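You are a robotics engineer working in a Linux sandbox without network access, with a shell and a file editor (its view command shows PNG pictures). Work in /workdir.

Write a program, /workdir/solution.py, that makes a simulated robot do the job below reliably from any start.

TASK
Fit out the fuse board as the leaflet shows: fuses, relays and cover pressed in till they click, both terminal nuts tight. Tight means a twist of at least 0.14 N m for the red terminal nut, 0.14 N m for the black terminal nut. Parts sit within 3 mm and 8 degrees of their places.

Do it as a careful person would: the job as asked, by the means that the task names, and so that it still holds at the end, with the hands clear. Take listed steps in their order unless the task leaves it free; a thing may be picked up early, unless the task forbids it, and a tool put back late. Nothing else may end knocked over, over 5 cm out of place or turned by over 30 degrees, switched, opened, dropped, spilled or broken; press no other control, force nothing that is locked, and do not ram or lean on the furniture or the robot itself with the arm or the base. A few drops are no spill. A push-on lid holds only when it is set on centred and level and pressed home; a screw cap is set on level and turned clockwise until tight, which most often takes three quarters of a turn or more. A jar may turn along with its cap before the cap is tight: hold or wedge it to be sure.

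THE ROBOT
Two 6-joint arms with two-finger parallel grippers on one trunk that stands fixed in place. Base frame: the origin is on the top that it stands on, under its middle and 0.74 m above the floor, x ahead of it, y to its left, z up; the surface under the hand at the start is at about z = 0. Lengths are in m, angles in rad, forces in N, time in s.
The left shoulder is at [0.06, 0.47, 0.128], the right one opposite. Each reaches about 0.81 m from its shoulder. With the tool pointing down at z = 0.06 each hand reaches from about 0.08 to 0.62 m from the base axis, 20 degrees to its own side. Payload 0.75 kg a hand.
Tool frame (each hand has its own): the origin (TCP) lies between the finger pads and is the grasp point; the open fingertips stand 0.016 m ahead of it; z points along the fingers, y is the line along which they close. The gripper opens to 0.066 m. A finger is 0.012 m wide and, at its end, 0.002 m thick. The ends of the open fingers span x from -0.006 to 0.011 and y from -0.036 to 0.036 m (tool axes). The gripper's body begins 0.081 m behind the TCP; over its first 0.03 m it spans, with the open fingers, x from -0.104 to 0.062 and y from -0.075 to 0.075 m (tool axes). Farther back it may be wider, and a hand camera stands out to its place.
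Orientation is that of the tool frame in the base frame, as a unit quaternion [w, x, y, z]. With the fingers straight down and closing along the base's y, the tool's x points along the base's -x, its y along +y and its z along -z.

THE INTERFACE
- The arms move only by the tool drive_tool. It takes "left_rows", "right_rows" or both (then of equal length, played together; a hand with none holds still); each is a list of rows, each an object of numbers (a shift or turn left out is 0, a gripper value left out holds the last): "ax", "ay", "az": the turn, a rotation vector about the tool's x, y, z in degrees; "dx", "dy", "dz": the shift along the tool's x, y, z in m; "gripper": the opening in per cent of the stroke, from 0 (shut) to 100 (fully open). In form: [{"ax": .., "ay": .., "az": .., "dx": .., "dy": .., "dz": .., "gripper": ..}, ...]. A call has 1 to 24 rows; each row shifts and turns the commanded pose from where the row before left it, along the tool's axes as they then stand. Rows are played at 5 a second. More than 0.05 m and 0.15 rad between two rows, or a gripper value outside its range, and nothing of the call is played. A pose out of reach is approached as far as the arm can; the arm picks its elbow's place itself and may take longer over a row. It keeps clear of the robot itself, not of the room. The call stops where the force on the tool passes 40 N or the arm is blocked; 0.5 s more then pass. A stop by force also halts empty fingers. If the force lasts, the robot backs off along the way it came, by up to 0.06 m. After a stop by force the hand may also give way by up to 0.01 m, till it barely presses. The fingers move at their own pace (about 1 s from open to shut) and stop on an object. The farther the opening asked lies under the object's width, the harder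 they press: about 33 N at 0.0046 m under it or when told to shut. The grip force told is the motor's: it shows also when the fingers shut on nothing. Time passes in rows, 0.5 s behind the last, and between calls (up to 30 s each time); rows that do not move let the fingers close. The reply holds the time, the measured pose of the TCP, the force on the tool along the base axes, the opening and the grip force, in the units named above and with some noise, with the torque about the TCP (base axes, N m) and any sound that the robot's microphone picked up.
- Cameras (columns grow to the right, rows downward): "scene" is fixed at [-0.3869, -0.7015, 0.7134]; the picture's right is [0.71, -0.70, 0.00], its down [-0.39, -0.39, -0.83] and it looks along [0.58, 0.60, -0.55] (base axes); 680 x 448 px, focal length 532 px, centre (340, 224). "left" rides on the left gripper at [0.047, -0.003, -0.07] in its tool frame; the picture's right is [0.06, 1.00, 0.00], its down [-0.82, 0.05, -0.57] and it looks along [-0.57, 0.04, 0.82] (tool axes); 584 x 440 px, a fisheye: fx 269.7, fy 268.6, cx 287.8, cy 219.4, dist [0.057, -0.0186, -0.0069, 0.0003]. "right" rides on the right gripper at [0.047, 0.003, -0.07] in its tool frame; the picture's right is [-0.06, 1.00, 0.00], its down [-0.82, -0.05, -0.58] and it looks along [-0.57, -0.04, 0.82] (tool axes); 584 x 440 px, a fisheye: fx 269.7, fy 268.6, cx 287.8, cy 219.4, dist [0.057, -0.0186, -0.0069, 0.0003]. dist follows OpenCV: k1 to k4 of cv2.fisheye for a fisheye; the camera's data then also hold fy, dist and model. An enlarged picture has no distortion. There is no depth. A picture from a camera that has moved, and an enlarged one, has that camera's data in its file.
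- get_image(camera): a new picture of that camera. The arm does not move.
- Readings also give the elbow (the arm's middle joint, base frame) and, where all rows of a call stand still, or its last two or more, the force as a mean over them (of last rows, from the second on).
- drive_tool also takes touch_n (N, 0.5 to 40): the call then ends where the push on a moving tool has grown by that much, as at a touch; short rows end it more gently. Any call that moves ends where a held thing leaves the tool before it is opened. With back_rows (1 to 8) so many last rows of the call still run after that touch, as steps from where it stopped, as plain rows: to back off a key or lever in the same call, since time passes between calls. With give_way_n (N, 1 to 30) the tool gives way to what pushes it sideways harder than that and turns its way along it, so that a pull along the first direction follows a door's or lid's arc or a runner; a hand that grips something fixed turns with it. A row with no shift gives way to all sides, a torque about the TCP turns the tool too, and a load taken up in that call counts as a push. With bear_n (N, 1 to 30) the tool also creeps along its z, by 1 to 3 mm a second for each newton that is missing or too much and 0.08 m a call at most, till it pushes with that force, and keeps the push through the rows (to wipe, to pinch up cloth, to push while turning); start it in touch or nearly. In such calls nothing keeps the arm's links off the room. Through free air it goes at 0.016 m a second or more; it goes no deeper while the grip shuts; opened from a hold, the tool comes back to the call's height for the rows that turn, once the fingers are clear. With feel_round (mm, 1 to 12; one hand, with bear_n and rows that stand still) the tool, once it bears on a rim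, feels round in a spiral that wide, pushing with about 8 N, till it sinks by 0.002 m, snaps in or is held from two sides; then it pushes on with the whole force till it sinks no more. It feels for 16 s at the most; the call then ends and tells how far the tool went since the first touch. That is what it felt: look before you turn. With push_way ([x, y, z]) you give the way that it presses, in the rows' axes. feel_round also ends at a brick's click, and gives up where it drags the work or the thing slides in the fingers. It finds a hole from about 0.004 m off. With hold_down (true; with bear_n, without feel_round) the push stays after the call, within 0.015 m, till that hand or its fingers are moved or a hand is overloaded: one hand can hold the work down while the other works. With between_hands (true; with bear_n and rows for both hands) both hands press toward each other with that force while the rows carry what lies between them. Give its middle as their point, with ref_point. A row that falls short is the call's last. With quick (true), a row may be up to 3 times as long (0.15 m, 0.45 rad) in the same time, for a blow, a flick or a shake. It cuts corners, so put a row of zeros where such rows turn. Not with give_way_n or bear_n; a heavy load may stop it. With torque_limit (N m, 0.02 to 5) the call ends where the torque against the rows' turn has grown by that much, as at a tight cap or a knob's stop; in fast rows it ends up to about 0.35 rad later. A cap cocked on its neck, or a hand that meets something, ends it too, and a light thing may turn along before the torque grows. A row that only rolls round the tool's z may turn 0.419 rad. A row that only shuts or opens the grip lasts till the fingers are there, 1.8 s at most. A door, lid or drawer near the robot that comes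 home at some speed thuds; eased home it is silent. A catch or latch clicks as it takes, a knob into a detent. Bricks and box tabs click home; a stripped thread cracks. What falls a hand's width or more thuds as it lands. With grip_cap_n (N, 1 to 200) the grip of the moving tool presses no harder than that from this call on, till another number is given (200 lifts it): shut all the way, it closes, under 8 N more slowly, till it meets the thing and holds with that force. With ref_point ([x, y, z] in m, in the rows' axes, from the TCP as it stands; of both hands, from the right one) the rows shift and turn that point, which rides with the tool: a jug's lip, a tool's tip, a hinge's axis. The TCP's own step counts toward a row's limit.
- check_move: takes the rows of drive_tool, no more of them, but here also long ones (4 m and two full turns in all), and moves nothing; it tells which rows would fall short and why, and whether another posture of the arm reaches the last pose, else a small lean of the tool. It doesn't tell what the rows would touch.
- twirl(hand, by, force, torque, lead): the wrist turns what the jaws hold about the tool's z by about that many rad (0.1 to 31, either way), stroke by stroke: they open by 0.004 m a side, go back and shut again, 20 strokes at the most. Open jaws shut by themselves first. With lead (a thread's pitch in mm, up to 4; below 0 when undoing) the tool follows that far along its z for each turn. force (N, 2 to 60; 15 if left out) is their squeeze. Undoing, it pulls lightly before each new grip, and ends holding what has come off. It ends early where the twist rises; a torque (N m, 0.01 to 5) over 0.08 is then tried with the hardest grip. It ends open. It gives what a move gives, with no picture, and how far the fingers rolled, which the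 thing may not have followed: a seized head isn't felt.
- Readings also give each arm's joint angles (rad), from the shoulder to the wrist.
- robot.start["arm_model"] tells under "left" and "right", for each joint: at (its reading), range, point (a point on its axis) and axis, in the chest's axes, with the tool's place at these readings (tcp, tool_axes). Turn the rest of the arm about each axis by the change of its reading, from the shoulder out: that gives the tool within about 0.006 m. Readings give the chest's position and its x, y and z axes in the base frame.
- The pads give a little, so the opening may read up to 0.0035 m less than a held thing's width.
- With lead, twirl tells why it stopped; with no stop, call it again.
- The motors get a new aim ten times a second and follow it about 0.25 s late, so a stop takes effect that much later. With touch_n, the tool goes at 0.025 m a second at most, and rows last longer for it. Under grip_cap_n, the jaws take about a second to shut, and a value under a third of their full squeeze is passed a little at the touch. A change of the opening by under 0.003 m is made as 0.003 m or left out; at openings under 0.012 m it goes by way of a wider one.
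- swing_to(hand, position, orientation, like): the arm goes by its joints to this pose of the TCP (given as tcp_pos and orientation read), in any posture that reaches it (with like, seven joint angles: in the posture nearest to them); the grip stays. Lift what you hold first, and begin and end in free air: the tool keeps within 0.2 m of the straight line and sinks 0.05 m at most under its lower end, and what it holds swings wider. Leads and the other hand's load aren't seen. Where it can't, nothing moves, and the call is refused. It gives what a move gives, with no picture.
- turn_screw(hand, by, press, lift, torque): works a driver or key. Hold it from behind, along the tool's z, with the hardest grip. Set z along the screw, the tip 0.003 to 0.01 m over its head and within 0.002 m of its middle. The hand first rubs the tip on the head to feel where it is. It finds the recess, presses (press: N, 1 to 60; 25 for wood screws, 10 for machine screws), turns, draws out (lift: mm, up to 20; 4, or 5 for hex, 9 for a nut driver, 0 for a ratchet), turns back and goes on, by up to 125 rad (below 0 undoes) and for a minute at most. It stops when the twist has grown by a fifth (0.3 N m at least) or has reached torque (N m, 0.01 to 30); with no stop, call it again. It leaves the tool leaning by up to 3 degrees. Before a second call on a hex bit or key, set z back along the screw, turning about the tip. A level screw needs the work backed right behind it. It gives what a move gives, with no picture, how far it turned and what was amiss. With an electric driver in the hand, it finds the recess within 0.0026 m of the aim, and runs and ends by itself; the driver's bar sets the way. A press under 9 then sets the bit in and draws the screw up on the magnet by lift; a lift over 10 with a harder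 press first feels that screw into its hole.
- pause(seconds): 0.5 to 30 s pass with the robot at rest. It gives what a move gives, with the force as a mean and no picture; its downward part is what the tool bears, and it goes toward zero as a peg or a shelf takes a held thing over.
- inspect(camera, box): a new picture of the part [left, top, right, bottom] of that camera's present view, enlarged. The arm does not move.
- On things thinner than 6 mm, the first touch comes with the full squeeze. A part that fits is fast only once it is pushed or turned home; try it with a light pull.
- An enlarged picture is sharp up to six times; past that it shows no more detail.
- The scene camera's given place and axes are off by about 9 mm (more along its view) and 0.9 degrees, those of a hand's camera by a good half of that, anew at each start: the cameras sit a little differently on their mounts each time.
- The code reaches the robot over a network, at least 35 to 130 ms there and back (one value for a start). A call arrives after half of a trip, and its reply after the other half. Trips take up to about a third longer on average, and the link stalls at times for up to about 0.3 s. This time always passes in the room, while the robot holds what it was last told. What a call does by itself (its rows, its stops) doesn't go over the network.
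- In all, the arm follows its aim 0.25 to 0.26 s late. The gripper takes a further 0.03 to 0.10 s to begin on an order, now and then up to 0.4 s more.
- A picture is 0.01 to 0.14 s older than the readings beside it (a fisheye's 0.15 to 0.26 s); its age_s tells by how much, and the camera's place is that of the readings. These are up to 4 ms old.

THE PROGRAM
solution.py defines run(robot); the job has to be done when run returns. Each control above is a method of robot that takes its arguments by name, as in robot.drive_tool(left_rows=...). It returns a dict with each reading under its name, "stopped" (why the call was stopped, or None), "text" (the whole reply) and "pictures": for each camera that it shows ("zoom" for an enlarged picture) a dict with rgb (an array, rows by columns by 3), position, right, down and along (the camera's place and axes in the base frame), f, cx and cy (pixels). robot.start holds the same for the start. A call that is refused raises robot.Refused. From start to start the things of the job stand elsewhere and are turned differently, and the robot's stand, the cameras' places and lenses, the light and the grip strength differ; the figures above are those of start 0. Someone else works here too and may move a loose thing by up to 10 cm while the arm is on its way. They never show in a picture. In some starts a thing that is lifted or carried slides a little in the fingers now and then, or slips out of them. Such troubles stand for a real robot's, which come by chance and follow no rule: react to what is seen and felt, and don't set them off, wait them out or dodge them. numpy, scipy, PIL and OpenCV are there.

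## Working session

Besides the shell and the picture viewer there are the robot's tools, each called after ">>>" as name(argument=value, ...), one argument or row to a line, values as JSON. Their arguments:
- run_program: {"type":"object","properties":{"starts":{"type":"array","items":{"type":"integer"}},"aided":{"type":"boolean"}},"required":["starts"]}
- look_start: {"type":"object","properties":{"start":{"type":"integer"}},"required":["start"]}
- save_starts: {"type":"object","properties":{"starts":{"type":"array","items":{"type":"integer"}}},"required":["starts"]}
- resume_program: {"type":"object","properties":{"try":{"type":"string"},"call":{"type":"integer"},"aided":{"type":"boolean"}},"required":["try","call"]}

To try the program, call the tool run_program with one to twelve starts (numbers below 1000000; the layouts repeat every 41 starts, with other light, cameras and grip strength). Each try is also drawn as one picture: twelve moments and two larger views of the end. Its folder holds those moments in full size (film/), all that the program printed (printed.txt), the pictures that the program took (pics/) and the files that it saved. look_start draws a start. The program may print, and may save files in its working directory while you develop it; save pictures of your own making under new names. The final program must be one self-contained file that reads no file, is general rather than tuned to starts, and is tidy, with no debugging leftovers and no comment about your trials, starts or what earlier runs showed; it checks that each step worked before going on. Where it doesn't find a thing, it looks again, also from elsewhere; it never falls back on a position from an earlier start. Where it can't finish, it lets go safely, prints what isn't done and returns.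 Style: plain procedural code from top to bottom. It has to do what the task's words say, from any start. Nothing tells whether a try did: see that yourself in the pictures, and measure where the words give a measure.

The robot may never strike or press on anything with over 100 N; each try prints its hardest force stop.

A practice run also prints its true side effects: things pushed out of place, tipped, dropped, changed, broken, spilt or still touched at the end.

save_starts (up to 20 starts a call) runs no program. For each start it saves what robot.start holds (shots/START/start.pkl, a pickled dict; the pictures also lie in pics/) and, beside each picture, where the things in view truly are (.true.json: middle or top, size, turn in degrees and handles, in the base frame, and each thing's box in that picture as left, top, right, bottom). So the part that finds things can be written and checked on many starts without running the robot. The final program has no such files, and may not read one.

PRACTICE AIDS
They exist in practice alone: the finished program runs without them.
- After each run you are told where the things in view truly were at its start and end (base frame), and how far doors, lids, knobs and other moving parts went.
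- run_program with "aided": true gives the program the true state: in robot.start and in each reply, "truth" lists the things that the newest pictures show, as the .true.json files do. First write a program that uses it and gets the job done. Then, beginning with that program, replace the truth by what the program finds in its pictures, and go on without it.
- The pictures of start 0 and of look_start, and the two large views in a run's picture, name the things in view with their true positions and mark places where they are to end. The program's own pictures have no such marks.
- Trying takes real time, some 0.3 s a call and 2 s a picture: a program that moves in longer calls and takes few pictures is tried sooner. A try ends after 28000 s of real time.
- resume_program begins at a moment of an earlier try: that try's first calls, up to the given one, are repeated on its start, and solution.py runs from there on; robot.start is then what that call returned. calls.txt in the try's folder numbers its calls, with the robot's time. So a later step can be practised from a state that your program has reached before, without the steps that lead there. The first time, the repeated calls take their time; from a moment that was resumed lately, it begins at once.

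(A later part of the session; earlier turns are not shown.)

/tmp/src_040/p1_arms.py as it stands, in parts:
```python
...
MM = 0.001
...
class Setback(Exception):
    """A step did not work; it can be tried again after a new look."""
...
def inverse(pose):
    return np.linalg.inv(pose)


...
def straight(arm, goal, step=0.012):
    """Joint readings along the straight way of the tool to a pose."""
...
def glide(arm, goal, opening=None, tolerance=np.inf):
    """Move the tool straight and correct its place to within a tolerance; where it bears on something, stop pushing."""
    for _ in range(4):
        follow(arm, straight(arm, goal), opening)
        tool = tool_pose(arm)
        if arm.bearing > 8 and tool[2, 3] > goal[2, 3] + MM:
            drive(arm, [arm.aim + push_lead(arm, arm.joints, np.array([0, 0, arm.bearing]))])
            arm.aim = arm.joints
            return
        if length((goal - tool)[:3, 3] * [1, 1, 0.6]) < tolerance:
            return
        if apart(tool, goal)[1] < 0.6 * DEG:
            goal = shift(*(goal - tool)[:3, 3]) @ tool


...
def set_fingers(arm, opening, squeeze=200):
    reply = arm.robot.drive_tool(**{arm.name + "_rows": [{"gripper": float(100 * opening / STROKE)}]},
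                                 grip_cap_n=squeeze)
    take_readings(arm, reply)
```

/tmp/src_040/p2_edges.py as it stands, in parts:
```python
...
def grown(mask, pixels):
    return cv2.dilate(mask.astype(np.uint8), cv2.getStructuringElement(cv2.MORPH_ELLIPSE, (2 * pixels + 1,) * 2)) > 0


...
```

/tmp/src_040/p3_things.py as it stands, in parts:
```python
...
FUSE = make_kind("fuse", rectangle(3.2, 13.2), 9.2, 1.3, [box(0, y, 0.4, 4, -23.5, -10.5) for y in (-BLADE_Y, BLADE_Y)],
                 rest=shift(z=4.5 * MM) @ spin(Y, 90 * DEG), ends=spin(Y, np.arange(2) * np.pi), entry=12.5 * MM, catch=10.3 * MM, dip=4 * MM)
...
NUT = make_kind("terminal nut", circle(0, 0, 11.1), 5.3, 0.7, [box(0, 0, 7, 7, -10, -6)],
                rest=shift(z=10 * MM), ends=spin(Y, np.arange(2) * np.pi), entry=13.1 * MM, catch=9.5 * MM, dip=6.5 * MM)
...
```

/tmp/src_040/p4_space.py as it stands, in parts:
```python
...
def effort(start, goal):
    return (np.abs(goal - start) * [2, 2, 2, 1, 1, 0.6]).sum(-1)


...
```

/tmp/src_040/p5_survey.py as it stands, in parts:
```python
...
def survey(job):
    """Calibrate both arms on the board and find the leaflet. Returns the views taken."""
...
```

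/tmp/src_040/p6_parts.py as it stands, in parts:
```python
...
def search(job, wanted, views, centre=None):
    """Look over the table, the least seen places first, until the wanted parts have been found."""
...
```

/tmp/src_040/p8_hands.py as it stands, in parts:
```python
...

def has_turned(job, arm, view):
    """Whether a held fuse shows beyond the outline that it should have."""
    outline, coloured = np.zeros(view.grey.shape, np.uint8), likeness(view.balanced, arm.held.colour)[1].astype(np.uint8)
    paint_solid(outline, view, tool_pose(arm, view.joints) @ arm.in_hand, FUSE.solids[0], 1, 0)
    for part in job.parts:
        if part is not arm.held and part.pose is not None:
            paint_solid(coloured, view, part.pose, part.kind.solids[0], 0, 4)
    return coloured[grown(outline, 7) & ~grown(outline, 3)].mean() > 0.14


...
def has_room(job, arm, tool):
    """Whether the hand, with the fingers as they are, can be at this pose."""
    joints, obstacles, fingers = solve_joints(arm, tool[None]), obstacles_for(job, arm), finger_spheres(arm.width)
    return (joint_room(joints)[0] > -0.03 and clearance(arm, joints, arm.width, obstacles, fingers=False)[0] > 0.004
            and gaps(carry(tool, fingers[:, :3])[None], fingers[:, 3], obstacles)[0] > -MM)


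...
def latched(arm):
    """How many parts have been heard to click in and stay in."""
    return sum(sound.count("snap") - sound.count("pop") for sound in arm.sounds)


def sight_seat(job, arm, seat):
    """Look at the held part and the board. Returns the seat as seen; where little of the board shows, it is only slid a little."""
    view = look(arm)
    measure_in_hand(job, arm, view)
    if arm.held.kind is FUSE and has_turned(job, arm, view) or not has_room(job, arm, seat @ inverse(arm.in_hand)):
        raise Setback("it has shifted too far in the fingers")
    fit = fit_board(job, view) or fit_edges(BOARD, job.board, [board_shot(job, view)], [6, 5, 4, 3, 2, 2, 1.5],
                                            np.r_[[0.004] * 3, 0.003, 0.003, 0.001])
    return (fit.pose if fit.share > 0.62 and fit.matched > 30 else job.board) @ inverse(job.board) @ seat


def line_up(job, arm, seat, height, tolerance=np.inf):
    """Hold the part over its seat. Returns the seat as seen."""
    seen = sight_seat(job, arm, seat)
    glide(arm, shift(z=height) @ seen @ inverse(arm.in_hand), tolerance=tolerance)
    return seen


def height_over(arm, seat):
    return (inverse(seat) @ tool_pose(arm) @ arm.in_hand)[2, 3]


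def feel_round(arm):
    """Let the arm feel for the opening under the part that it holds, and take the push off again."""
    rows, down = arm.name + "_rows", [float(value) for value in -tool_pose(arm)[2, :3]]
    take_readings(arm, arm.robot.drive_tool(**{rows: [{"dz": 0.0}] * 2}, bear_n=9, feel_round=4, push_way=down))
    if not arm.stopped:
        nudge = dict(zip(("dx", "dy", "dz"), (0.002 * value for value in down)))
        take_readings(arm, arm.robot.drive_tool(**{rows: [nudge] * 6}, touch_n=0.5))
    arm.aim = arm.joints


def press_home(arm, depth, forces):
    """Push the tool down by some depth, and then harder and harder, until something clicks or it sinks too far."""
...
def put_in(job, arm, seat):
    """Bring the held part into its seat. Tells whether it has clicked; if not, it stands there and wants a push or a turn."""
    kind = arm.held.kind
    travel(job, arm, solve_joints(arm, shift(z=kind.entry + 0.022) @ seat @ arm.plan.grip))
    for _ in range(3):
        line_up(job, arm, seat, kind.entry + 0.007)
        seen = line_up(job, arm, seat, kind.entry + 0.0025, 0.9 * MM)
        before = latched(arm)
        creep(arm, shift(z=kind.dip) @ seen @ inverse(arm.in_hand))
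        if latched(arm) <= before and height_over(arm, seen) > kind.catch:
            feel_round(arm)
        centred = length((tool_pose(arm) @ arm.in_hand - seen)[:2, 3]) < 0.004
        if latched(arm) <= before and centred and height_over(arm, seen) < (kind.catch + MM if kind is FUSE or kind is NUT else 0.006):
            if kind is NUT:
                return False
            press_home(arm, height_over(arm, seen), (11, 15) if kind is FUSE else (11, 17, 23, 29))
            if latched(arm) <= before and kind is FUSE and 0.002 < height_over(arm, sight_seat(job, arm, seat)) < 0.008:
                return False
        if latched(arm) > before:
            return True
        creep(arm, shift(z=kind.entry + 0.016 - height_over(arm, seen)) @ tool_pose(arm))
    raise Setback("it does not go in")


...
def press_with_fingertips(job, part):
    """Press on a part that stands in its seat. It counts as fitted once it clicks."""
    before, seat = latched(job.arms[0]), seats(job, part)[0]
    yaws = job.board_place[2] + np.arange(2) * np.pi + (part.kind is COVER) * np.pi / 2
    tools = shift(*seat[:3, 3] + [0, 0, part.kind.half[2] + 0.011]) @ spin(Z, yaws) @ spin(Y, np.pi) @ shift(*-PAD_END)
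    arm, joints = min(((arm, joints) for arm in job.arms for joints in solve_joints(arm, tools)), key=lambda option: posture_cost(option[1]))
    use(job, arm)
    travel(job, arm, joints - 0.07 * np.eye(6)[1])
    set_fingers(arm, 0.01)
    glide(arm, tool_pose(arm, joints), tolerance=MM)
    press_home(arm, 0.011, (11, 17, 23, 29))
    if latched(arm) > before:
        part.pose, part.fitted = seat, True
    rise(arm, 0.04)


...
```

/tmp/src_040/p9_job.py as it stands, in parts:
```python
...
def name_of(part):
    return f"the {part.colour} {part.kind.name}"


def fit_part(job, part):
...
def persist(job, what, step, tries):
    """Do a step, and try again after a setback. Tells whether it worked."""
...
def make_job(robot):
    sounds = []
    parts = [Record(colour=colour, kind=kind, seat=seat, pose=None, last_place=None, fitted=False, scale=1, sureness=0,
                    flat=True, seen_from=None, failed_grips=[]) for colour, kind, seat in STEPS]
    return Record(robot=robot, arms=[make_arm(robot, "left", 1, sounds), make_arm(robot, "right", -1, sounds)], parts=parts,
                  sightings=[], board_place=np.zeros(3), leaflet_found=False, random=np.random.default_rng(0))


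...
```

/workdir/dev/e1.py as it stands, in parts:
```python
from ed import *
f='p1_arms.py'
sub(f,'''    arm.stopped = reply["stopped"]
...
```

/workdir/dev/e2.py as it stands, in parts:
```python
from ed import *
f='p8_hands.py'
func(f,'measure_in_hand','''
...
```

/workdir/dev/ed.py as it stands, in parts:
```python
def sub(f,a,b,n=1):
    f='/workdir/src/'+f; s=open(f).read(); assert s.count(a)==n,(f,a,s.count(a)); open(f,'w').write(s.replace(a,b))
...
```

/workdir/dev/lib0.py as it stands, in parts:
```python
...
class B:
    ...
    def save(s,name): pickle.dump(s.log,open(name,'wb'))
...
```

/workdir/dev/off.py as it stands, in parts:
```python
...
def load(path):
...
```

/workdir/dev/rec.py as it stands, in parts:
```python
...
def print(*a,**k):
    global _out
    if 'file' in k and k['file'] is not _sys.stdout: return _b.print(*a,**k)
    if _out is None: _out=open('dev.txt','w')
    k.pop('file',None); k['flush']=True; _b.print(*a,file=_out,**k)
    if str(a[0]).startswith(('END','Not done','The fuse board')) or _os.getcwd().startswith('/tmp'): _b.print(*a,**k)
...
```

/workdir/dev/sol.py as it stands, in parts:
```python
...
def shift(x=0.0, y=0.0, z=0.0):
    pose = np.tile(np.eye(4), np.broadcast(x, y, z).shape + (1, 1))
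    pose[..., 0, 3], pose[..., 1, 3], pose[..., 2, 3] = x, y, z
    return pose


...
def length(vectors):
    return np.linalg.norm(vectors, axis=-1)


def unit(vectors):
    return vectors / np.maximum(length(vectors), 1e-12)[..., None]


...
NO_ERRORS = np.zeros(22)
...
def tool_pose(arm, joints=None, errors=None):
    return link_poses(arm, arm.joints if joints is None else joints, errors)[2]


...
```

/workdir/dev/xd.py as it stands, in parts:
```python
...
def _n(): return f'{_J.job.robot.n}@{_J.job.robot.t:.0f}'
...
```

```bash
cd /workdir/dev; cat > t66.py <<'E'
from sol import *
import pickle,sys,glob
np.set_printoptions(precision=1,suppress=True,linewidth=220)
run,a,b=sys.argv[1],int(sys.argv[2]),int(sys.argv[3])
M=[m for m in pickle.load(open(f'/workdir/runs/{run}/moves.pkl','rb')) if a<=m['n']<=b]; o=M[0]['j1']; print(np.round(o*100))
for m in M:
    f=lambda j:(j-o)*1000
    print(m['n'],m['who'][1],'j0',f(m['j0']),'aim0',f(m['aim0']),'led',f(m['aims'][-2]) if len(m['aims'])>1 else '','goal',f(m['aims'][-1]),'j1',f(m['j1']))
E
python3 t66.py 040_start27 234 240; python3 t66.py 040_start35 347 353;python3 t66.py 040_start35 366 371
```

```text
[  97.  101.   64.  -32.  134. -187.]
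234 glide j0 [ 21.6  -2.9 -47.   -9.   74.4  17. ] aim0 [ 21.4  -6.1 -43.9  -8.   73.5  17.5] led [  2.5 -26.    6.1   2.2   3.7   2.3] goal [  4.7 -10.8  -0.2   0.2   5.5   3.3] j1 [0. 0. 0. 0. 0. 0.]
235 glide j0 [0. 0. 0. 0. 0. 0.] aim0 [ 0.9 -2.2 -0.   0.   0.9  0.5] led [  7.1 -13.2 -25.7   1.7  22.8  -3. ] goal [  4.9  -1.2 -19.4   0.7  21.   -2. ] j1 [  5.9  -0.9 -27.1  -0.   26.2  -0.7]
236 glide j0 [  5.9  -0.9 -27.1  -0.   26.2  -0.7] aim0 [  5.7  -1.  -25.6   0.1  25.3  -1. ] led [ -2.3  17.9   8.4  -0.7 -12.6   4.8] goal [ -0.1   2.6   2.1  -0.3 -10.8   3.8] j1 [ -2.5   5.2 -11.    1.4  -1.1  -1.4]
237 glide j0 [ -2.5   5.2 -11.    1.4  -1.1  -1.4] aim0 [-2.   4.7 -8.4  1.1 -2.  -0.9] led [ -4.6  27.3   8.8  -2.6 -23.    4.9] goal [ -3.3  12.    2.5  -0.6 -21.2   3.9] j1 [ -0.9  13.    6.8  -4.2 -27.5   3.4]
238 glide j0 [ -0.9  13.    6.8  -4.2 -27.5   3.4] aim0 [ -1.4  12.8   5.9  -3.5 -26.6   3.5] led [ -4.7  -6.4  15.7  -3.6 -25.6   0.4] goal [ -2.5   8.9   9.4  -4.  -26.6   1.4] j1 [ -1.9  11.5   9.   -4.2 -28.6   2.6]
239 glide j0 [ -1.9  11.5   9.   -4.2 -28.6   2.6] aim0 [ -2.   11.    9.1  -4.1 -28.2   2.4] led [ -3.3  -6.4  10.7  -3.6 -24.8   0.5] goal [ -2.5   8.9   9.4  -3.9 -26.6   1.3] j1 [ -3.8  -1.2  31.9  -1.1 -36.9   5.1]
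240 glide j0 [ -3.8  -1.2  31.9  -1.1 -36.9   5.1] aim0 [ -3.6   0.9  28.7  -1.7 -36.    4.6] led [ -3.1  27.   -3.4   1.6 -19.8  -0.9] goal [ -3.5  11.7   2.9   0.  -21.6   0.1] j1 [ -3.2   7.2 -11.7  -1.8  -6.2  -0.4]
[ -98.   85.   69.    5.  159. -253.]
347 glide j0 [ -1.6 -68.3   4.1   2.5  -4.5   0.2] aim0 [ -1.2 -69.6   7.3   2.   -5.4   0.4] led [  2.4  10.   30.1  -1.6 -16.3   2. ] goal [  0.2  -4.9  23.8   0.4 -14.5   1.3] j1 [0. 0. 0. 0. 0. 0.]
348 glide j0 [0. 0. 0. 0. 0. 0.] aim0 [ 0.  -1.   3.1  0.1 -0.9  0.3] led [  0.9 -25.5  40.9  -0.  -25.8   0.5] goal [  0.4 -10.6  34.6  -0.  -24.    0.3] j1 [ -0.9  -2.2  41.5   2.8 -32.7  -1.5]
349 glide j0 [ -0.9  -2.2  41.5   2.8 -32.7  -1.5] aim0 [ -0.6  -3.9  40.2   2.2 -31.8  -1.1] led [-0.3  3.2 11.5  2.8 -7.6 -0.9] goal [-0.6 -1.7 17.8  2.8 -9.4 -1.1] j1 [ -0.9  -2.6  39.6   2.1 -26.4   0.2]
350 glide j0 [ -0.9  -2.6  39.6   2.1 -26.4   0.2] aim0 [ -0.9  -2.4  36.4   2.3 -25.5  -0.1] led [ 0.4 18.6  1.5  2.1  1.   1.2] goal [-0.4  3.6  7.8  2.1 -0.8  0.8] j1 [-1.2 -1.3 -7.7  3.2 13.7  1. ]
351 g j0 [-1.2 -1.3 -7.7  3.2 13.7  1. ] aim0 [-1.  -0.3 -4.6  3.  12.8  0.9] led [ -0.9  18.2  46.9   3.1 -24.6   0.8] goal [ -0.9  18.2  46.9   3.1 -24.6   0.8] j1 [ -0.3  -2.   43.8   1.4 -27.4   3.5]
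352 g j0 [ -0.3  -2.   43.8   1.4 -27.4   3.5] aim0 [ -0.9  18.2  46.9   3.1 -24.6   0.8] led  goal [ -0.3  -2.   43.8   1.4 -27.4   3.5] j1 [ -0.3  -2.   43.5   1.4 -27.1   3.5]
353 glide j0 [ -0.3  -2.   43.5   1.4 -27.1   3.5] aim0 [ -0.3  -2.   43.8   1.4 -27.4   3.5] led [  -0.8   34.5 -137.5    1.5  127.7    4.2] goal [  -0.5   19.6 -131.2    1.5  125.9    3.9] j1 [  -0.9   16.6 -133.5    2.4  129.3    4.7]
[ -98.   85.   71.    6.  157. -253.]
366 glide j0 [  0.1 -76.4  -3.7   2.9   9.4   1.3] aim0 [ -0.  -76.4  -1.    2.5   7.4   1.4] led [ 0.4 10.8  1.3 -0.9 -0.3  3.5] goal [ 0.2 -4.1  3.4  1.1  1.5  2.6] j1 [0. 0. 0. 0. 0. 0.]
367 glide j0 [0. 0. 0. 0. 0. 0.] aim0 [ 0.  -0.8  0.7  0.2  0.3  0.5] led [  1.5 -20.   11.6  -0.   -0.4   1. ] goal [ 0.6 -5.1  5.3 -0.  -0.2  0.6] j1 [-0.   3.8  2.3  0.2  4.1  2.7]
368 glide j0 [-0.   3.8  2.3  0.2  4.1  2.7] aim0 [0.1 2.  2.9 0.1 3.2 2.3] led [  1.5 -20.   11.6  -0.2  -2.   -0.4] goal [ 0.6 -5.1  5.3 -0.  -0.2  0.6] j1 [ 0.5 -2.1  7.9 -0.4 -3.9  1.7]
369 glide j0 [ 0.5 -2.1  7.9 -0.4 -3.9  1.7] aim0 [ 0.6 -2.7  7.4 -0.3 -3.2  1.5] led [ 1.  -7.7 -5.8 -0.4  5.7  2. ] goal [ 0.7 -2.6  0.5 -0.4  3.9  1.9] j1 [ 0.1 -5.9  0.8  0.4  3.1  0.3]
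370 g j0 [ 0.1 -5.9  0.8  0.4  3.1  0.3] aim0 [ 0.2 -5.2  0.7  0.2  3.3  0.6] led [  0.5  15.4  52.    0.4 -33.5   0.3] goal [  0.5  15.4  52.    0.4 -33.5   0.3] j1 [  1.2 -13.8  45.9   0.3 -34.2   0.7]
371 g j0 [  1.2 -13.8  45.9   0.3 -34.2   0.7] aim0 [  0.5  15.4  52.    0.4 -33.5   0.3] led [  0.7  27.1  59.9   0.4 -33.5   0.3] goal [  0.7  27.1  59.9   0.4 -33.5   0.3] j1 [  2.1 -14.7  57.7   0.4 -45.    1.1]
```

```bash
cd /workdir/dev; cat > t67.py <<'E'
from sol import *
import pickle,sys,glob
np.set_printoptions(precision=1,suppress=True,linewidth=220)
rows=[]
for run in sorted(glob.glob('/workdir/runs/040*')):
    M=pickle.load(open(f'{run}/moves.pkl','rb'))
    for name,side in (('left',1),('right',-1)):
        arm=Record(shoulder=shift(.06,.47*side,.128),errors=NO_ERRORS); prev=None
        for m in M:
            if m['arm']!=name: continue
            if m['who'][0]=='follow' and m['who'][1]=='glide' and m['ok'] and m['bearing']<5:
                g=m['aims'][-1]; T=tool_pose(arm,g); e=(tool_pose(arm,m['j1'])-T)[:3,3]*1000
                rad=unit(T[:2,3]-arm.shoulder[:2,3]); dist=length((T-tool_pose(arm,m['j0']))[:3,3])*1000
                rows.append([g[2],g[1],e[:2]@rad,e[:2]@[-rad[1],rad[0]],e[2],dist,prev=='travel',*(g-m['j0'])*1000,*(m['j1']-g)*1000])
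            prev=m['who'][1]
R=np.array(rows); np.save('/tmp/R.npy',R); print(len(R))
for lo,hi in ((.3,.7),(.7,.9),(.9,1.2),(1.2,1.6),(1.6,2),(2,2.9)):
  for lab,s in (('after travel',R[:,6]==1),('long',(R[:,6]==0)&(R[:,5]>5)),('short',(R[:,6]==0)&(R[:,5]<=5))):
    k=(R[:,0]>lo)&(R[:,0]<=hi)&s
    if k.sum(): print(lo,hi,lab,k.sum(),'mean',R[k,2:5].mean(0),'rms',np.sqrt((R[k,2:5]**2).mean(0)),'max',np.abs(R[k,2:5]).max(0),'joint rms',np.sqrt((R[k,13:]**2).mean(0)))
E
python3 t67.py
```

```text
1857
0.3 0.7 after travel 3 mean [-0.8 -1.3 -6.3] rms [1.2 3.  6.3] max [2.  3.5 6.5] joint rms [ 4.4  6.5 13.7  1.7  9.6  4. ]
0.3 0.7 long 14 mean [0.3 0.2 1.8] rms [0.6 0.6 3.7] max [1.3 1.5 9.7] joint rms [1.3 4.5 9.6 1.8 8.1 2.6]
0.3 0.7 short 9 mean [-0.   0.1  1.3] rms [0.7 0.9 2.9] max [1.9 1.7 7.3] joint rms [1.9 4.5 9.6 2.  7.  1.9]
0.7 0.9 after travel 16 mean [ 0.1 -0.2 -3. ] rms [0.8 1.  4.9] max [ 1.9  2.2 10.9] joint rms [1.9 8.  8.2 3.1 6.4 2.9]
0.7 0.9 long 22 mean [-0.4 -0.2 -2.2] rms [0.7 0.6 3.3] max [1.3 1.2 6. ] joint rms [1.  6.3 9.7 1.9 7.9 3.4]
0.7 0.9 short 37 mean [ 0.1  0.  -0.6] rms [0.7 0.5 2.7] max [2.2 1.3 6.8] joint rms [0.9 4.3 6.7 1.5 5.5 1.9]
0.9 1.2 after travel 45 mean [-0.1 -0.3 -1. ] rms [0.8 1.  2.1] max [2.2 2.5 5.9] joint rms [1.8 4.6 5.7 3.3 4.4 3.9]
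0.9 1.2 long 59 mean [-0.3 -0.1 -1. ] rms [0.8 0.5 2.7] max [2.2 1.4 7.1] joint rms [1.  4.8 5.8 2.7 4.9 4.1]
0.9 1.2 short 97 mean [ 0.1 -0.  -0.8] rms [0.7 0.8 1.8] max [2.3 2.6 5. ] joint rms [1.4 3.1 4.9 3.5 4.3 4.3]
1.2 1.6 after travel 89 mean [-0.1 -0.1 -0.6] rms [0.8 0.9 1.6] max [2.1 2.4 4.9] joint rms [1.8 4.3 4.3 4.3 3.5 4.2]
1.2 1.6 long 147 mean [-0.2 -0.  -1.2] rms [0.9 0.6 2.1] max [2.7 1.8 5.9] joint rms [1.2 3.7 4.8 3.2 4.2 4.2]
1.2 1.6 short 198 mean [ 0.  -0.1 -0.3] rms [0.8 0.6 1.2] max [2.3 2.  3.9] joint rms [1.3 2.2 3.7 3.  3.6 4. ]
1.6 2 after travel 139 mean [-0.   0.1 -0.1] rms [1.  0.9 1.1] max [3.  2.4 3.2] joint rms [1.9 3.1 4.  4.2 3.7 4.8]
1.6 2 long 274 mean [-0.2 -0.  -0.6] rms [0.8 0.6 1.4] max [2.2 2.4 5.2] joint rms [1.5 3.1 4.  4.1 3.8 5.4]
1.6 2 short 305 mean [ 0.  -0.  -0.2] rms [0.9 0.6 0.9] max [2.6 2.  3.5] joint rms [1.5 2.2 3.1 3.7 3.1 4.8]
2 2.9 after travel 97 mean [-0.1  0.  -0. ] rms [0.9 0.7 0.6] max [2.3 2.2 1.5] joint rms [2.5 2.7 3.5 4.3 3.2 5.4]
2 2.9 long 233 mean [-0.   0.  -0.2] rms [0.8 0.8 0.9] max [3.5 8.7 5.1] joint rms [2.5 2.7 3.7 4.  3.9 5.3]
2 2.9 short 73 mean [ 0.1 -0.1  0. ] rms [0.8 0.7 0.6] max [2.  3.2 1.6] joint rms [1.8 2.2 2.8 3.9 2.5 5.1]
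```

```bash
cd /workdir/dev; cat > t68.py <<'E'
import numpy as np
np.set_printoptions(precision=1,suppress=True,linewidth=220)
R=np.load('/tmp/R.npy'); S=R[:,7:13]; E=R[:,13:]
for j in (1,2,4):
  print('joint',j)
  for lo,hi in ((.3,.9),(.9,1.2),(1.2,1.6),(1.6,2),(2,2.9)):
    out=[]
    for a,b in ((-999,-15),(-15,-5),(-5,-1.5),(-1.5,1.5),(1.5,5),(5,15),(15,999)):
        k=(R[:,0]>lo)&(R[:,0]<=hi)&(S[:,j]>a)&(S[:,j]<=b)
        out.append('%3d %5.1f±%3.1f'%(k.sum(),E[k,j].mean(),E[k,j].std()) if k.sum() else ' '*13)
    print(lo,hi,' | '.join(out))
E
python3 t68.py
```

```text
joint 1
0.3 0.9  11   6.0±7.0 |  31   2.9±6.1 |  13   0.5±4.5 |  16  -0.5±2.0 |   7   0.6±2.7 |  14  -1.5±4.8 |   9   2.1±2.9
0.9 1.2  45   2.0±4.8 |  19   3.6±3.6 |  39   2.1±2.0 |  18   0.4±1.2 |  29   0.3±4.1 |  16  -0.9±3.4 |  35   1.1±3.6
1.2 1.6  94   2.4±3.5 |  16   3.9±2.8 |  60   1.9±1.4 |  73   0.2±1.3 |  55  -0.5±2.1 |  65   0.9±3.4 |  71   0.6±4.0
1.6 2 142   1.4±3.3 |   9   1.5±3.3 |  81   1.5±1.9 | 119  -0.1±1.1 |  86  -0.2±2.9 | 123   0.2±2.6 | 158   0.5±2.9
2 2.9  89  -0.0±3.1 |   1   1.2±0.0 |  20  -0.1±2.6 |  25  -0.0±1.2 |  25  -0.4±2.3 |  82  -0.2±2.5 | 161   0.3±2.6
joint 2
0.3 0.9  33   1.2±9.6 |   9  -0.8±6.0 |   4  -1.4±5.9 |   5   4.8±11.4 |   9  -2.0±5.5 |  17  -0.5±6.4 |  24   0.3±9.4
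0.9 1.2  47   1.4±6.1 |  30  -1.2±5.5 |   7  -2.0±1.6 |  10   1.8±4.8 |  26  -0.2±3.7 |  45   1.2±4.8 |  36   0.0±5.6
1.2 1.6 102   2.4±4.5 |  51  -0.8±4.3 |  41  -0.3±3.8 |  32  -0.1±2.4 |  46  -0.5±3.1 |  84   0.2±4.4 |  78  -1.0±4.0
1.6 2 130   2.4±3.7 |  95   1.5±3.5 |  66   0.6±3.0 |  70  -0.3±2.6 |  96  -0.6±3.1 | 158  -0.5±3.6 | 103  -1.0±3.8
2 2.9  80   2.3±3.9 |  42   0.6±4.3 |  30  -0.2±3.0 |  20  -0.2±1.8 |  32  -0.5±2.6 | 107  -0.7±2.8 |  92  -0.2±3.5
joint 4
0.3 0.9  23  -1.2±6.3 |  20  -0.2±7.0 |   8  -0.5±2.6 |   6   0.5±6.2 |   5   1.0±6.8 |   9   0.4±6.0 |  30  -1.0±8.1
0.9 1.2  40   0.4±4.8 |  41  -0.7±4.1 |  22  -1.1±4.3 |  19  -1.3±3.9 |  10  -1.0±3.6 |  26   1.6±3.9 |  43  -1.7±4.8
1.2 1.6 101   0.8±3.8 |  71  -0.3±3.6 |  42  -0.7±3.2 |  34  -0.1±2.5 |  39   0.4±3.5 |  53   1.9±3.6 |  94  -2.6±3.3
1.6 2 228   1.1±3.2 | 106   0.2±3.4 |  76  -0.8±2.9 |  67  -0.2±2.3 |  72  -0.6±3.0 |  31   0.1±3.5 | 138  -3.1±3.4
2 2.9 208   0.7±3.0 |  41   0.1±2.3 |  21  -0.3±3.1 |  31  -0.5±2.5 |  13  -1.1±2.5 |   6  -3.1±3.7 |  83  -3.9±3.3
```

```bash
cd /workdir/dev; cat xo.py; python3 - <<'E'
from ed import *
sub('p1_arms.py','''    for _ in range(4):
        follow(arm, straight(arm, goal), opening)''','''    for slack in (1, 1, 1.3, 1.7, 2.2, 3):
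        follow(arm, straight(arm, goal), opening)''')
sub('p1_arms.py','''[1, 1, 0.6]) < tolerance:''','''[1, 1, 0.6]) < slack * tolerance:''')
sub('p8_hands.py','''def has_turned(job, arm, view):
    """Whether a held fuse shows beyond the outline that it should have."""''','''def has_turned(job, arm, view, play):
    """Whether a held fuse shows more than so many pixels beyond the outline that it should have."""''')
sub('p8_hands.py','''grown(outline, 7) & ~grown(outline, 3)''','''grown(outline, play + 4) & ~grown(outline, play)''')
sub('p8_hands.py','''def sight_seat(job, arm, seat):''','''def sight_seat(job, arm, seat, play):''')
sub('p8_hands.py','''    if arm.held.kind is FUSE and has_turned(job, arm, view) or not has_room(job, arm, seat @ inverse(arm.in_hand)):
        raise Setback("it has shifted too far in the fingers")
''','''    if arm.held.kind is FUSE and has_turned(job, arm, view, play):
        raise Setback("it has turned in the fingers")
''')
sub('p8_hands.py','''    seen = sight_seat(job, arm, seat)
    glide(''','''    seen = sight_seat(job, arm, seat, 3)
    if not has_room(job, arm, seat @ inverse(arm.in_hand)):
        raise Setback("it has slid too far in the fingers")
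    glide(''')
sub('p8_hands.py','''def feel_round(arm):''','''def has_entered(arm, seat, height):
    """Whether the held part is centred on a seat and has sunk into it, to less than some height."""
    return length((tool_pose(arm) @ arm.in_hand - seat)[:2, 3]) < 0.004 and -0.004 < height_over(arm, seat) < height


def feel_round(arm):''')
sub('p8_hands.py','''        centred = length((tool_pose(arm) @ arm.in_hand - seen)[:2, 3]) < 0.004
        if latched(arm) <= before and centred and height_over(arm, seen) < (kind.catch + MM if kind is FUSE or kind is NUT else 0.006):
''','''        if latched(arm) <= before and has_entered(arm, seen, kind.catch + MM if kind is FUSE or kind is NUT else 0.006):
''')
sub('p8_hands.py','''kind is FUSE and 0.002 < height_over(arm, sight_seat(job, arm, seat)) < 0.008:''','''kind is FUSE and has_entered(arm, sight_seat(job, arm, seat, 8), 0.008):''')
sub('p8_hands.py','''    press_home(arm, 0.011, (11, 17, 23, 29))''','''    press_home(arm, (tool_pose(arm) - tools[0])[2, 3] + 0.011, (11, 17, 23, 29))''')
E
cat > xf.py <<'E'
# dev: drop each chosen part once, part way along its first carry
_follow=follow; _dropped=set(); _rng=np.random.default_rng()
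def follow(arm,path,opening=None,pace=1.0,in_air=True):
    if arm.held is not None and id(arm.held) not in _dropped and _sys._getframe(1).f_code.co_name=='travel':
        _dropped.add(id(arm.held)); P=np.array([arm.joints,*path]); s=np.r_[0,np.cumsum(effort(P[:-1],P[1:]))]; t=_rng.uniform(.15,1)*s[-1]
        _follow(arm,[*P[1:][s[1:]<t],np.array([np.interp(t,s,c) for c in P.T])])
        print('DROP',_n(),(tool_pose(arm)@arm.in_hand)[:3,3]*1000); set_fingers(arm,arm.width+.01); set_fingers(arm,0)
        raise Setback('the held thing left the tool')
    return _follow(arm,path,opening,pace,in_air)
def _run(robot):
    job=make_job(robot); persist(job,'look',lambda:search(job,job.parts,survey(job)),3)
    for i in (int(_rng.integers(4)),4+int(_rng.integers(4)),8,9,10,11):
        part=job.parts[i]; ok=persist(job,name_of(part),lambda:part.fitted or fit_part(job,part),5); print('RESULT',name_of(part),ok)
        if any(a.held for a in job.arms): break
    print('Not done:',[name_of(job.parts[i]) for i in range(13) if id(job.parts[i]) in _dropped and not job.parts[i].fitted])
E
python3 build.py rec.py xd.py xf.py; grep -n "_run" xd.py
```

```text
# dev: only the parts that do not lie at rest (or those named)
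def odd(job,p):
    if p.pose is None: return True
    h=inverse(job.board)@p.pose
    return abs(p.pose[2,3]-p.kind.rest[2,3])>0.0035 or abs(abs(p.pose[2,2])-abs(p.kind.rest[2,2]))>.1 or (p.kind is FUSE and abs(p.pose[2,1])>.15) or (p.kind is NUT and abs(p.pose[1,3])>.3)
def _run(robot):
    job=make_job(robot)
    if persist(job,"the first look round",lambda:search(job,job.parts,survey(job)),3):
        todo=[p for p in job.parts[:-1] if odd(job,p)]; print('ODD',[(name_of(p),p.pose is not None and tw(p.pose)) for p in todo])
        for part in todo: persist(job,name_of(part),lambda:part.fitted or fit_part(job,part),6)
2017 lines
31:_run=run
34:    try: _run(robot)
```

>>> run_program(
  starts=[38,39,42,44,45,49,51,54],
)

```text
start 38: the program ran to its end; ended at 4045 s after 2429 calls; force stops 0; side effects: none; picture: runs/041_start38/film.png
truly, at the start (base frame, m): blue fuse middle [0.42, -0.011, 0.005], turned 143.0 degrees; red fuse middle [0.23, 0.384, 0.005], turned 54.0 degrees; orange fuse middle [0.175, -0.015, 0.005], turned -165.0 degrees; green fuse middle [0.277, 0.128, 0.005], turned 63.0 degrees; yellow fuse middle [0.063, 0.164, 0.005], turned -151.0 degrees; green fuse middle [0.419, 0.329, 0.005], turned 10.0 degrees; yellow fuse middle [0.153, 0.27, 0.005], turned 8.0 degrees; orange fuse middle [0.125, 0.063, 0.005], turned -91.0 degrees; black relay middle [0.399, 0.191, 0.018], turned 14.0 degrees; cream relay middle [0.223, -0.147, 0.018], turned 180.0 degrees; red terminal nut middle [0.137, -0.356, 0.008], turned -130.0 degrees; black terminal nut middle [0.176, -0.182, 0.008], turned -18.0 degrees; fuse cover middle [0.387, -0.337, 0.033], turned -149.0 degrees; leaflet middle [0.584, 0.032, 0.133], turned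 -96.0 degrees
truly, at the end (base frame, m): blue fuse middle [0.42, -0.011, 0.005], turned -37.0 degrees; red fuse middle [0.23, 0.384, 0.005], turned 54.0 degrees; orange fuse middle [0.182, -0.01, 0.005], turned -1.0 degrees; green fuse middle [0.334, -0.043, 0.043], turned 90.0 degrees; yellow fuse middle [0.063, 0.164, 0.005], turned -151.0 degrees; green fuse middle [0.419, 0.329, 0.005], turned 10.0 degrees; yellow fuse middle [0.153, 0.27, 0.005], turned 8.0 degrees; orange fuse middle [0.286, -0.042, 0.044], turned -90.0 degrees; black relay middle [0.336, -0.09, 0.044], turned 91.0 degrees; cream relay middle [0.284, -0.09, 0.045], turned -91.0 degrees; red terminal nut middle [0.106, -0.226, 0.008], turned -131.0 degrees; fuse cover middle [0.387, -0.337, 0.033], turned -149.0 degrees
Not done: ['the black terminal nut', 'the red terminal nut']
END t 4045.1 calls 2429 pics 192 {'thud': 1, 'pop': 0, 'crack': 0, 'left the tool': 0, 'snap': 4} setbacks 15 MB 259 cpu 358

start 39: the program ran to its end; ended at 2250 s after 1378 calls; force stops 0; side effects: none; picture: runs/041_start39/film.png
truly, at the start (base frame, m): blue fuse middle [0.108, 0.094, 0.005], turned 160.0 degrees; red fuse middle [0.246, 0.308, 0.005], turned -173.0 degrees; orange fuse middle [0.142, -0.056, 0.005], turned 62.0 degrees; green fuse middle [0.333, 0.374, 0.005], turned 13.0 degrees; yellow fuse middle [0.523, 0.299, 0.005], turned -32.0 degrees; green fuse middle [0.253, -0.012, 0.005], turned 85.0 degrees; yellow fuse middle [0.377, 0.1, 0.008], turned 90.0 degrees; orange fuse middle [0.197, 0.017, 0.005], turned 77.0 degrees; black relay middle [0.456, 0.03, 0.018], turned -139.0 degrees; cream relay middle [0.155, 0.204, 0.018], turned 154.0 degrees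; red terminal nut middle [0.09, -0.208, 0.008], turned 19.0 degrees; black terminal nut middle [0.279, -0.487, 0.008], turned -154.0 degrees; fuse cover middle [0.481, -0.418, 0.033], turned -79.0 degrees; leaflet middle [0.605, -0.042, 0.133], turned -94.0 degrees
truly, at the end (base frame, m): blue fuse middle [0.384, 0.006, 0.043], turned -90.0 degrees; red fuse middle [0.246, 0.308, 0.005], turned -173.0 degrees; orange fuse middle [0.336, -0.093, 0.043], turned 90.0 degrees; green fuse middle [0.333, 0.374, 0.005], turned 13.0 degrees; yellow fuse middle [0.523, 0.299, 0.005], turned -32.0 degrees; yellow fuse middle [0.377, 0.1, 0.008], turned 90.0 degrees; orange fuse middle [0.197, 0.017, 0.005], turned 77.0 degrees; black relay middle [0.386, -0.14, 0.045], turned -89.0 degrees; cream relay middle [0.476, -0.181, 0.011], turned 12.0 degrees; red terminal nut middle [0.396, -0.21, 0.038], turned 76.0 degrees; black terminal nut middle [0.324, -0.21, 0.038], turned -88.0 degrees; fuse cover middle [0.481, -0.418, 0.033], turned -79.0 degrees; leaflet middle [0.605, -0.042, 0.133], turned -94.0 degrees
Not done: ['the cream relay']
END t 2249.6 calls 1378 pics 208 {'thud': 3, 'pop': 0, 'crack': 0, 'left the tool': 0, 'snap': 3} setbacks 12 MB 324 cpu 401

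start 42: the program ran to its end; ended at 1860 s after 979 calls; force stops 0; side effects: none; picture: runs/041_start42/film.png
truly, at the start (base frame, m): blue fuse middle [0.465, 0.353, 0.005], turned 65.0 degrees; red fuse middle [0.146, -0.023, 0.005], turned -37.0 degrees; orange fuse middle [0.475, 0.061, 0.005], turned 169.0 degrees; green fuse middle [0.368, 0.378, 0.005], turned 88.0 degrees; yellow fuse middle [0.128, 0.17, 0.005], turned -88.0 degrees; green fuse middle [0.26, 0.125, 0.005], turned 117.0 degrees; yellow fuse middle [0.393, 0.162, 0.005], turned -154.0 degrees; orange fuse middle [0.217, 0.024, 0.005], turned 179.0 degrees; black relay middle [0.195, 0.16, 0.018], turned 114.0 degrees; cream relay middle [0.276, 0.263, 0.018], turned -98.0 degrees; red terminal nut middle [0.231, -0.044, 0.008], turned 91.0 degrees; black terminal nut middle [0.481, -0.216, 0.008], turned 3.0 degrees; fuse cover middle [0.461, -0.378, 0.033], turned -140.0 degrees; leaflet middle [0.594, 0.059, 0.133], turned -87.0 degrees
truly, at the end (base frame, m): blue fuse middle [0.465, 0.353, 0.005], turned 65.0 degrees; red fuse middle [0.146, -0.023, 0.005], turned -37.0 degrees; orange fuse middle [0.475, 0.061, 0.005], turned 169.0 degrees; green fuse middle [0.368, 0.378, 0.005], turned 88.0 degrees; yellow fuse middle [0.128, 0.17, 0.005], turned -88.0 degrees; green fuse middle [0.384, 0.007, 0.043], turned -90.0 degrees; yellow fuse middle [0.391, 0.16, 0.005], turned 24.0 degrees; orange fuse middle [0.336, 0.007, 0.043], turned -90.0 degrees; black relay middle [0.192, -0.042, 0.011], turned 78.0 degrees; cream relay middle [0.334, -0.04, 0.044], turned 89.0 degrees; red terminal nut middle [0.262, -0.432, 0.012], turned 39.0 degrees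; black terminal nut middle [0.324, -0.11, 0.038], turned 61.0 degrees; fuse cover middle [0.461, -0.378, 0.033], turned -140.0 degrees
Not done: ['the black relay', 'the red terminal nut']
END t 1860.4 calls 979 pics 186 {'thud': 2, 'pop': 0, 'crack': 0, 'left the tool': 0, 'snap': 3} setbacks 11 MB 547 cpu 769

start 44: the program ran to its end; ended at 4334 s after 2096 calls; force stops 0; side effects: none; picture: runs/041_start44/film.png
truly, at the start (base frame, m): blue fuse middle [0.134, 0.153, 0.005], turned -48.0 degrees; red fuse middle [0.467, 0.369, 0.005], turned -85.0 degrees; orange fuse middle [0.477, 0.187, 0.005], turned 149.0 degrees; green fuse middle [0.254, 0.377, 0.005], turned -71.0 degrees; yellow fuse middle [0.486, 0.256, 0.005], turned -20.0 degrees; green fuse middle [0.252, 0.023, 0.005], turned -177.0 degrees; yellow fuse middle [0.492, 0.482, 0.005], turned -23.0 degrees; orange fuse middle [0.24, 0.276, 0.005], turned 77.0 degrees; black relay middle [0.355, 0.566, 0.018], turned 106.0 degrees; cream relay middle [0.17, 0.368, 0.018], turned -6.0 degrees; red terminal nut middle [0.446, -0.086, 0.008], turned 75.0 degrees; black terminal nut middle [0.205, 0.143, 0.008], turned 133.0 degrees; fuse cover middle [0.103, -0.266, 0.033], turned 149.0 degrees; leaflet middle [0.639, 0.151, 0.133], turned -85.0 degrees
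truly, at the end (base frame, m): 
Not done: ['the black terminal nut', 'the red terminal nut']
END t 4333.6 calls 2096 pics 167 {'thud': 2, 'pop': 0, 'crack': 0, 'left the tool': 0, 'snap': 4} setbacks 14 MB 349 cpu 410

start 45: the program ran to its end; ended at 2947 s after 1697 calls; force stops 0; side effects: none; picture: runs/041_start45/film.png
truly, at the start (base frame, m): blue fuse middle [0.402, 0.166, 0.005], turned 46.0 degrees; red fuse middle [0.44, 0.002, 0.005], turned -16.0 degrees; orange fuse middle [0.08, 0.12, 0.005], turned 80.0 degrees; green fuse middle [0.466, 0.291, 0.005], turned -87.0 degrees; yellow fuse middle [0.156, 0.249, 0.005], turned -71.0 degrees; green fuse middle [0.354, 0.372, 0.005], turned 118.0 degrees; yellow fuse middle [0.19, -0.004, 0.005], turned 138.0 degrees; orange fuse middle [0.147, -0.137, 0.005], turned -141.0 degrees; black relay middle [0.423, 0.23, 0.018], turned 19.0 degrees; cream relay middle [0.199, 0.337, 0.018], turned 70.0 degrees; red terminal nut middle [0.198, -0.075, 0.008], turned -107.0 degrees; black terminal nut middle [0.112, -0.304, 0.008], turned -49.0 degrees; fuse cover middle [0.259, -0.36, 0.033], turned 102.0 degrees; leaflet middle [0.591, 0.019, 0.133], turned -91.0 degrees
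truly, at the end (base frame, m): 
Not done: ['the black relay', 'the red terminal nut']
END t 2947.3 calls 1697 pics 149 {'thud': 3, 'pop': 0, 'crack': 0, 'left the tool': 0, 'snap': 3} setbacks 12 MB 358 cpu 418

start 49: the program ran to its end; ended at 3071 s after 1523 calls; force stops 0; side effects: none; picture: runs/041_start49/film.png
truly, at the start (base frame, m): blue fuse middle [0.176, 0.13, 0.005], turned -1.0 degrees; red fuse middle [0.265, 0.077, 0.005], turned -41.0 degrees; orange fuse middle [0.248, -0.094, 0.005], turned 12.0 degrees; green fuse middle [0.195, 0.2, 0.005], turned -145.0 degrees; yellow fuse middle [0.235, 0.01, 0.005], turned -72.0 degrees; green fuse middle [0.481, -0.078, 0.005], turned -102.0 degrees; yellow fuse middle [0.518, 0.134, 0.005], turned 141.0 degrees; orange fuse middle [0.257, 0.188, 0.005], turned 86.0 degrees; black relay middle [0.092, 0.128, 0.018], turned -112.0 degrees; cream relay middle [0.391, 0.269, 0.018], turned 79.0 degrees; red terminal nut middle [0.195, -0.249, 0.008], turned -143.0 degrees; black terminal nut middle [0.21, -0.492, 0.008], turned 146.0 degrees; fuse cover middle [0.371, -0.342, 0.033], turned -178.0 degrees; leaflet middle [0.645, -0.131, 0.133], turned -88.0 degrees
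truly, at the end (base frame, m): 
Not done: ['the red terminal nut']
END t 3071.0 calls 1523 pics 175 {'thud': 4, 'pop': 0, 'crack': 0, 'left the tool': 0, 'snap': 4} setbacks 13 MB 301 cpu 265

start 51: the program ran to its end; ended at 1906 s after 905 calls; force stops 0; side effects: none; picture: runs/041_start51/film.png
truly, at the start (base frame, m): blue fuse middle [0.195, 0.349, 0.005], turned 109.0 degrees; red fuse middle [0.518, 0.3, 0.005], turned 29.0 degrees; orange fuse middle [0.451, -0.049, 0.005], turned -9.0 degrees; green fuse middle [0.488, 0.098, 0.005], turned -45.0 degrees; yellow fuse middle [0.44, 0.283, 0.005], turned 68.0 degrees; green fuse middle [0.207, 0.202, 0.005], turned -54.0 degrees; yellow fuse middle [0.079, 0.157, 0.005], turned -153.0 degrees; orange fuse middle [0.41, 0.179, 0.005], turned 22.0 degrees; black relay middle [0.233, 0.429, 0.018], turned -123.0 degrees; cream relay middle [0.274, 0.088, 0.018], turned 76.0 degrees; red terminal nut middle [0.12, -0.144, 0.008], turned 20.0 degrees; black terminal nut middle [0.188, -0.22, 0.008], turned 177.0 degrees; fuse cover middle [0.391, -0.29, 0.033], turned -126.0 degrees; leaflet middle [0.652, 0.002, 0.133], turned -88.0 degrees
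truly, at the end (base frame, m): blue fuse middle [0.195, 0.349, 0.005], turned 109.0 degrees; red fuse middle [0.518, 0.3, 0.005], turned 29.0 degrees; orange fuse middle [0.336, 0.007, 0.043], turned 90.0 degrees; green fuse middle [0.384, 0.007, 0.043], turned 90.0 degrees; yellow fuse middle [0.44, 0.283, 0.005], turned 68.0 degrees; green fuse middle [0.207, 0.202, 0.005], turned -54.0 degrees; yellow fuse middle [0.079, 0.157, 0.005], turned -153.0 degrees; orange fuse middle [0.41, 0.179, 0.005], turned 22.0 degrees; black relay middle [0.231, -0.024, 0.018], turned -150.0 degrees; cream relay middle [0.334, -0.04, 0.044], turned -90.0 degrees; red terminal nut middle [0.396, -0.11, 0.038], turned -4.0 degrees; black terminal nut middle [0.324, -0.11, 0.038], turned 179.0 degrees; fuse cover middle [0.391, -0.29, 0.033], turned -126.0 degrees; leaflet middle [0.652, 0.002, 0.133], turned -88.0 degrees
Not done: ['the black relay']
END t 1905.7 calls 905 pics 187 {'thud': 2, 'pop': 0, 'crack': 0, 'left the tool': 0, 'snap': 3} setbacks 10 MB 299 cpu 322

start 54: the program ran to its end; ended at 1361 s after 644 calls; force stops 0; side effects: none; picture: runs/041_start54/film.png
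truly, at the start (base frame, m): blue fuse middle [0.558, 0.205, 0.005], turned -59.0 degrees; red fuse middle [0.581, 0.14, 0.005], turned 110.0 degrees; orange fuse middle [0.205, 0.356, 0.005], turned 15.0 degrees; green fuse middle [0.129, 0.027, 0.005], turned -55.0 degrees; yellow fuse middle [0.227, 0.121, 0.005], turned 109.0 degrees; green fuse middle [0.492, -0.063, 0.005], turned -23.0 degrees; yellow fuse middle [0.226, 0.183, 0.005], turned -177.0 degrees; orange fuse middle [0.232, 0.023, 0.005], turned 81.0 degrees; black relay middle [0.493, 0.18, 0.018], turned -5.0 degrees; cream relay middle [0.381, 0.382, 0.018], turned -62.0 degrees; red terminal nut middle [0.313, -0.334, 0.008], turned 176.0 degrees; black terminal nut middle [0.479, -0.176, 0.008], turned -109.0 degrees; fuse cover middle [0.133, -0.186, 0.033], turned 155.0 degrees; leaflet middle [0.636, -0.165, 0.133], turned -89.0 degrees
truly, at the end (base frame, m): blue fuse middle [0.558, 0.205, 0.005], turned -59.0 degrees; orange fuse middle [0.205, 0.356, 0.005], turned 15.0 degrees; green fuse middle [0.129, 0.027, 0.005], turned -55.0 degrees; yellow fuse middle [0.225, 0.122, 0.005], turned -62.0 degrees; green fuse middle [0.492, -0.063, 0.005], turned -23.0 degrees; yellow fuse middle [0.239, 0.088, 0.017], turned -133.0 degrees; orange fuse middle [0.154, 0.082, 0.005], turned 79.0 degrees; black relay middle [0.386, -0.089, 0.045], turned 90.0 degrees; cream relay middle [0.329, 0.198, 0.027], turned -90.0 degrees; red terminal nut middle [0.396, -0.16, 0.038], turned 137.0 degrees; black terminal nut middle [0.386, -0.228, 0.008], turned 70.0 degrees; fuse cover middle [0.133, -0.186, 0.033], turned 155.0 degrees; leaflet middle [0.636, -0.165, 0.133], turned -89.0 degrees
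Not done: ['the red fuse', 'the yellow fuse', 'the cream relay', 'the black terminal nut']
END t 1361.3 calls 644 pics 141 {'thud': 0, 'pop': 0, 'crack': 0, 'left the tool': 0, 'snap': 1} setbacks 16 MB 439 cpu 320
```

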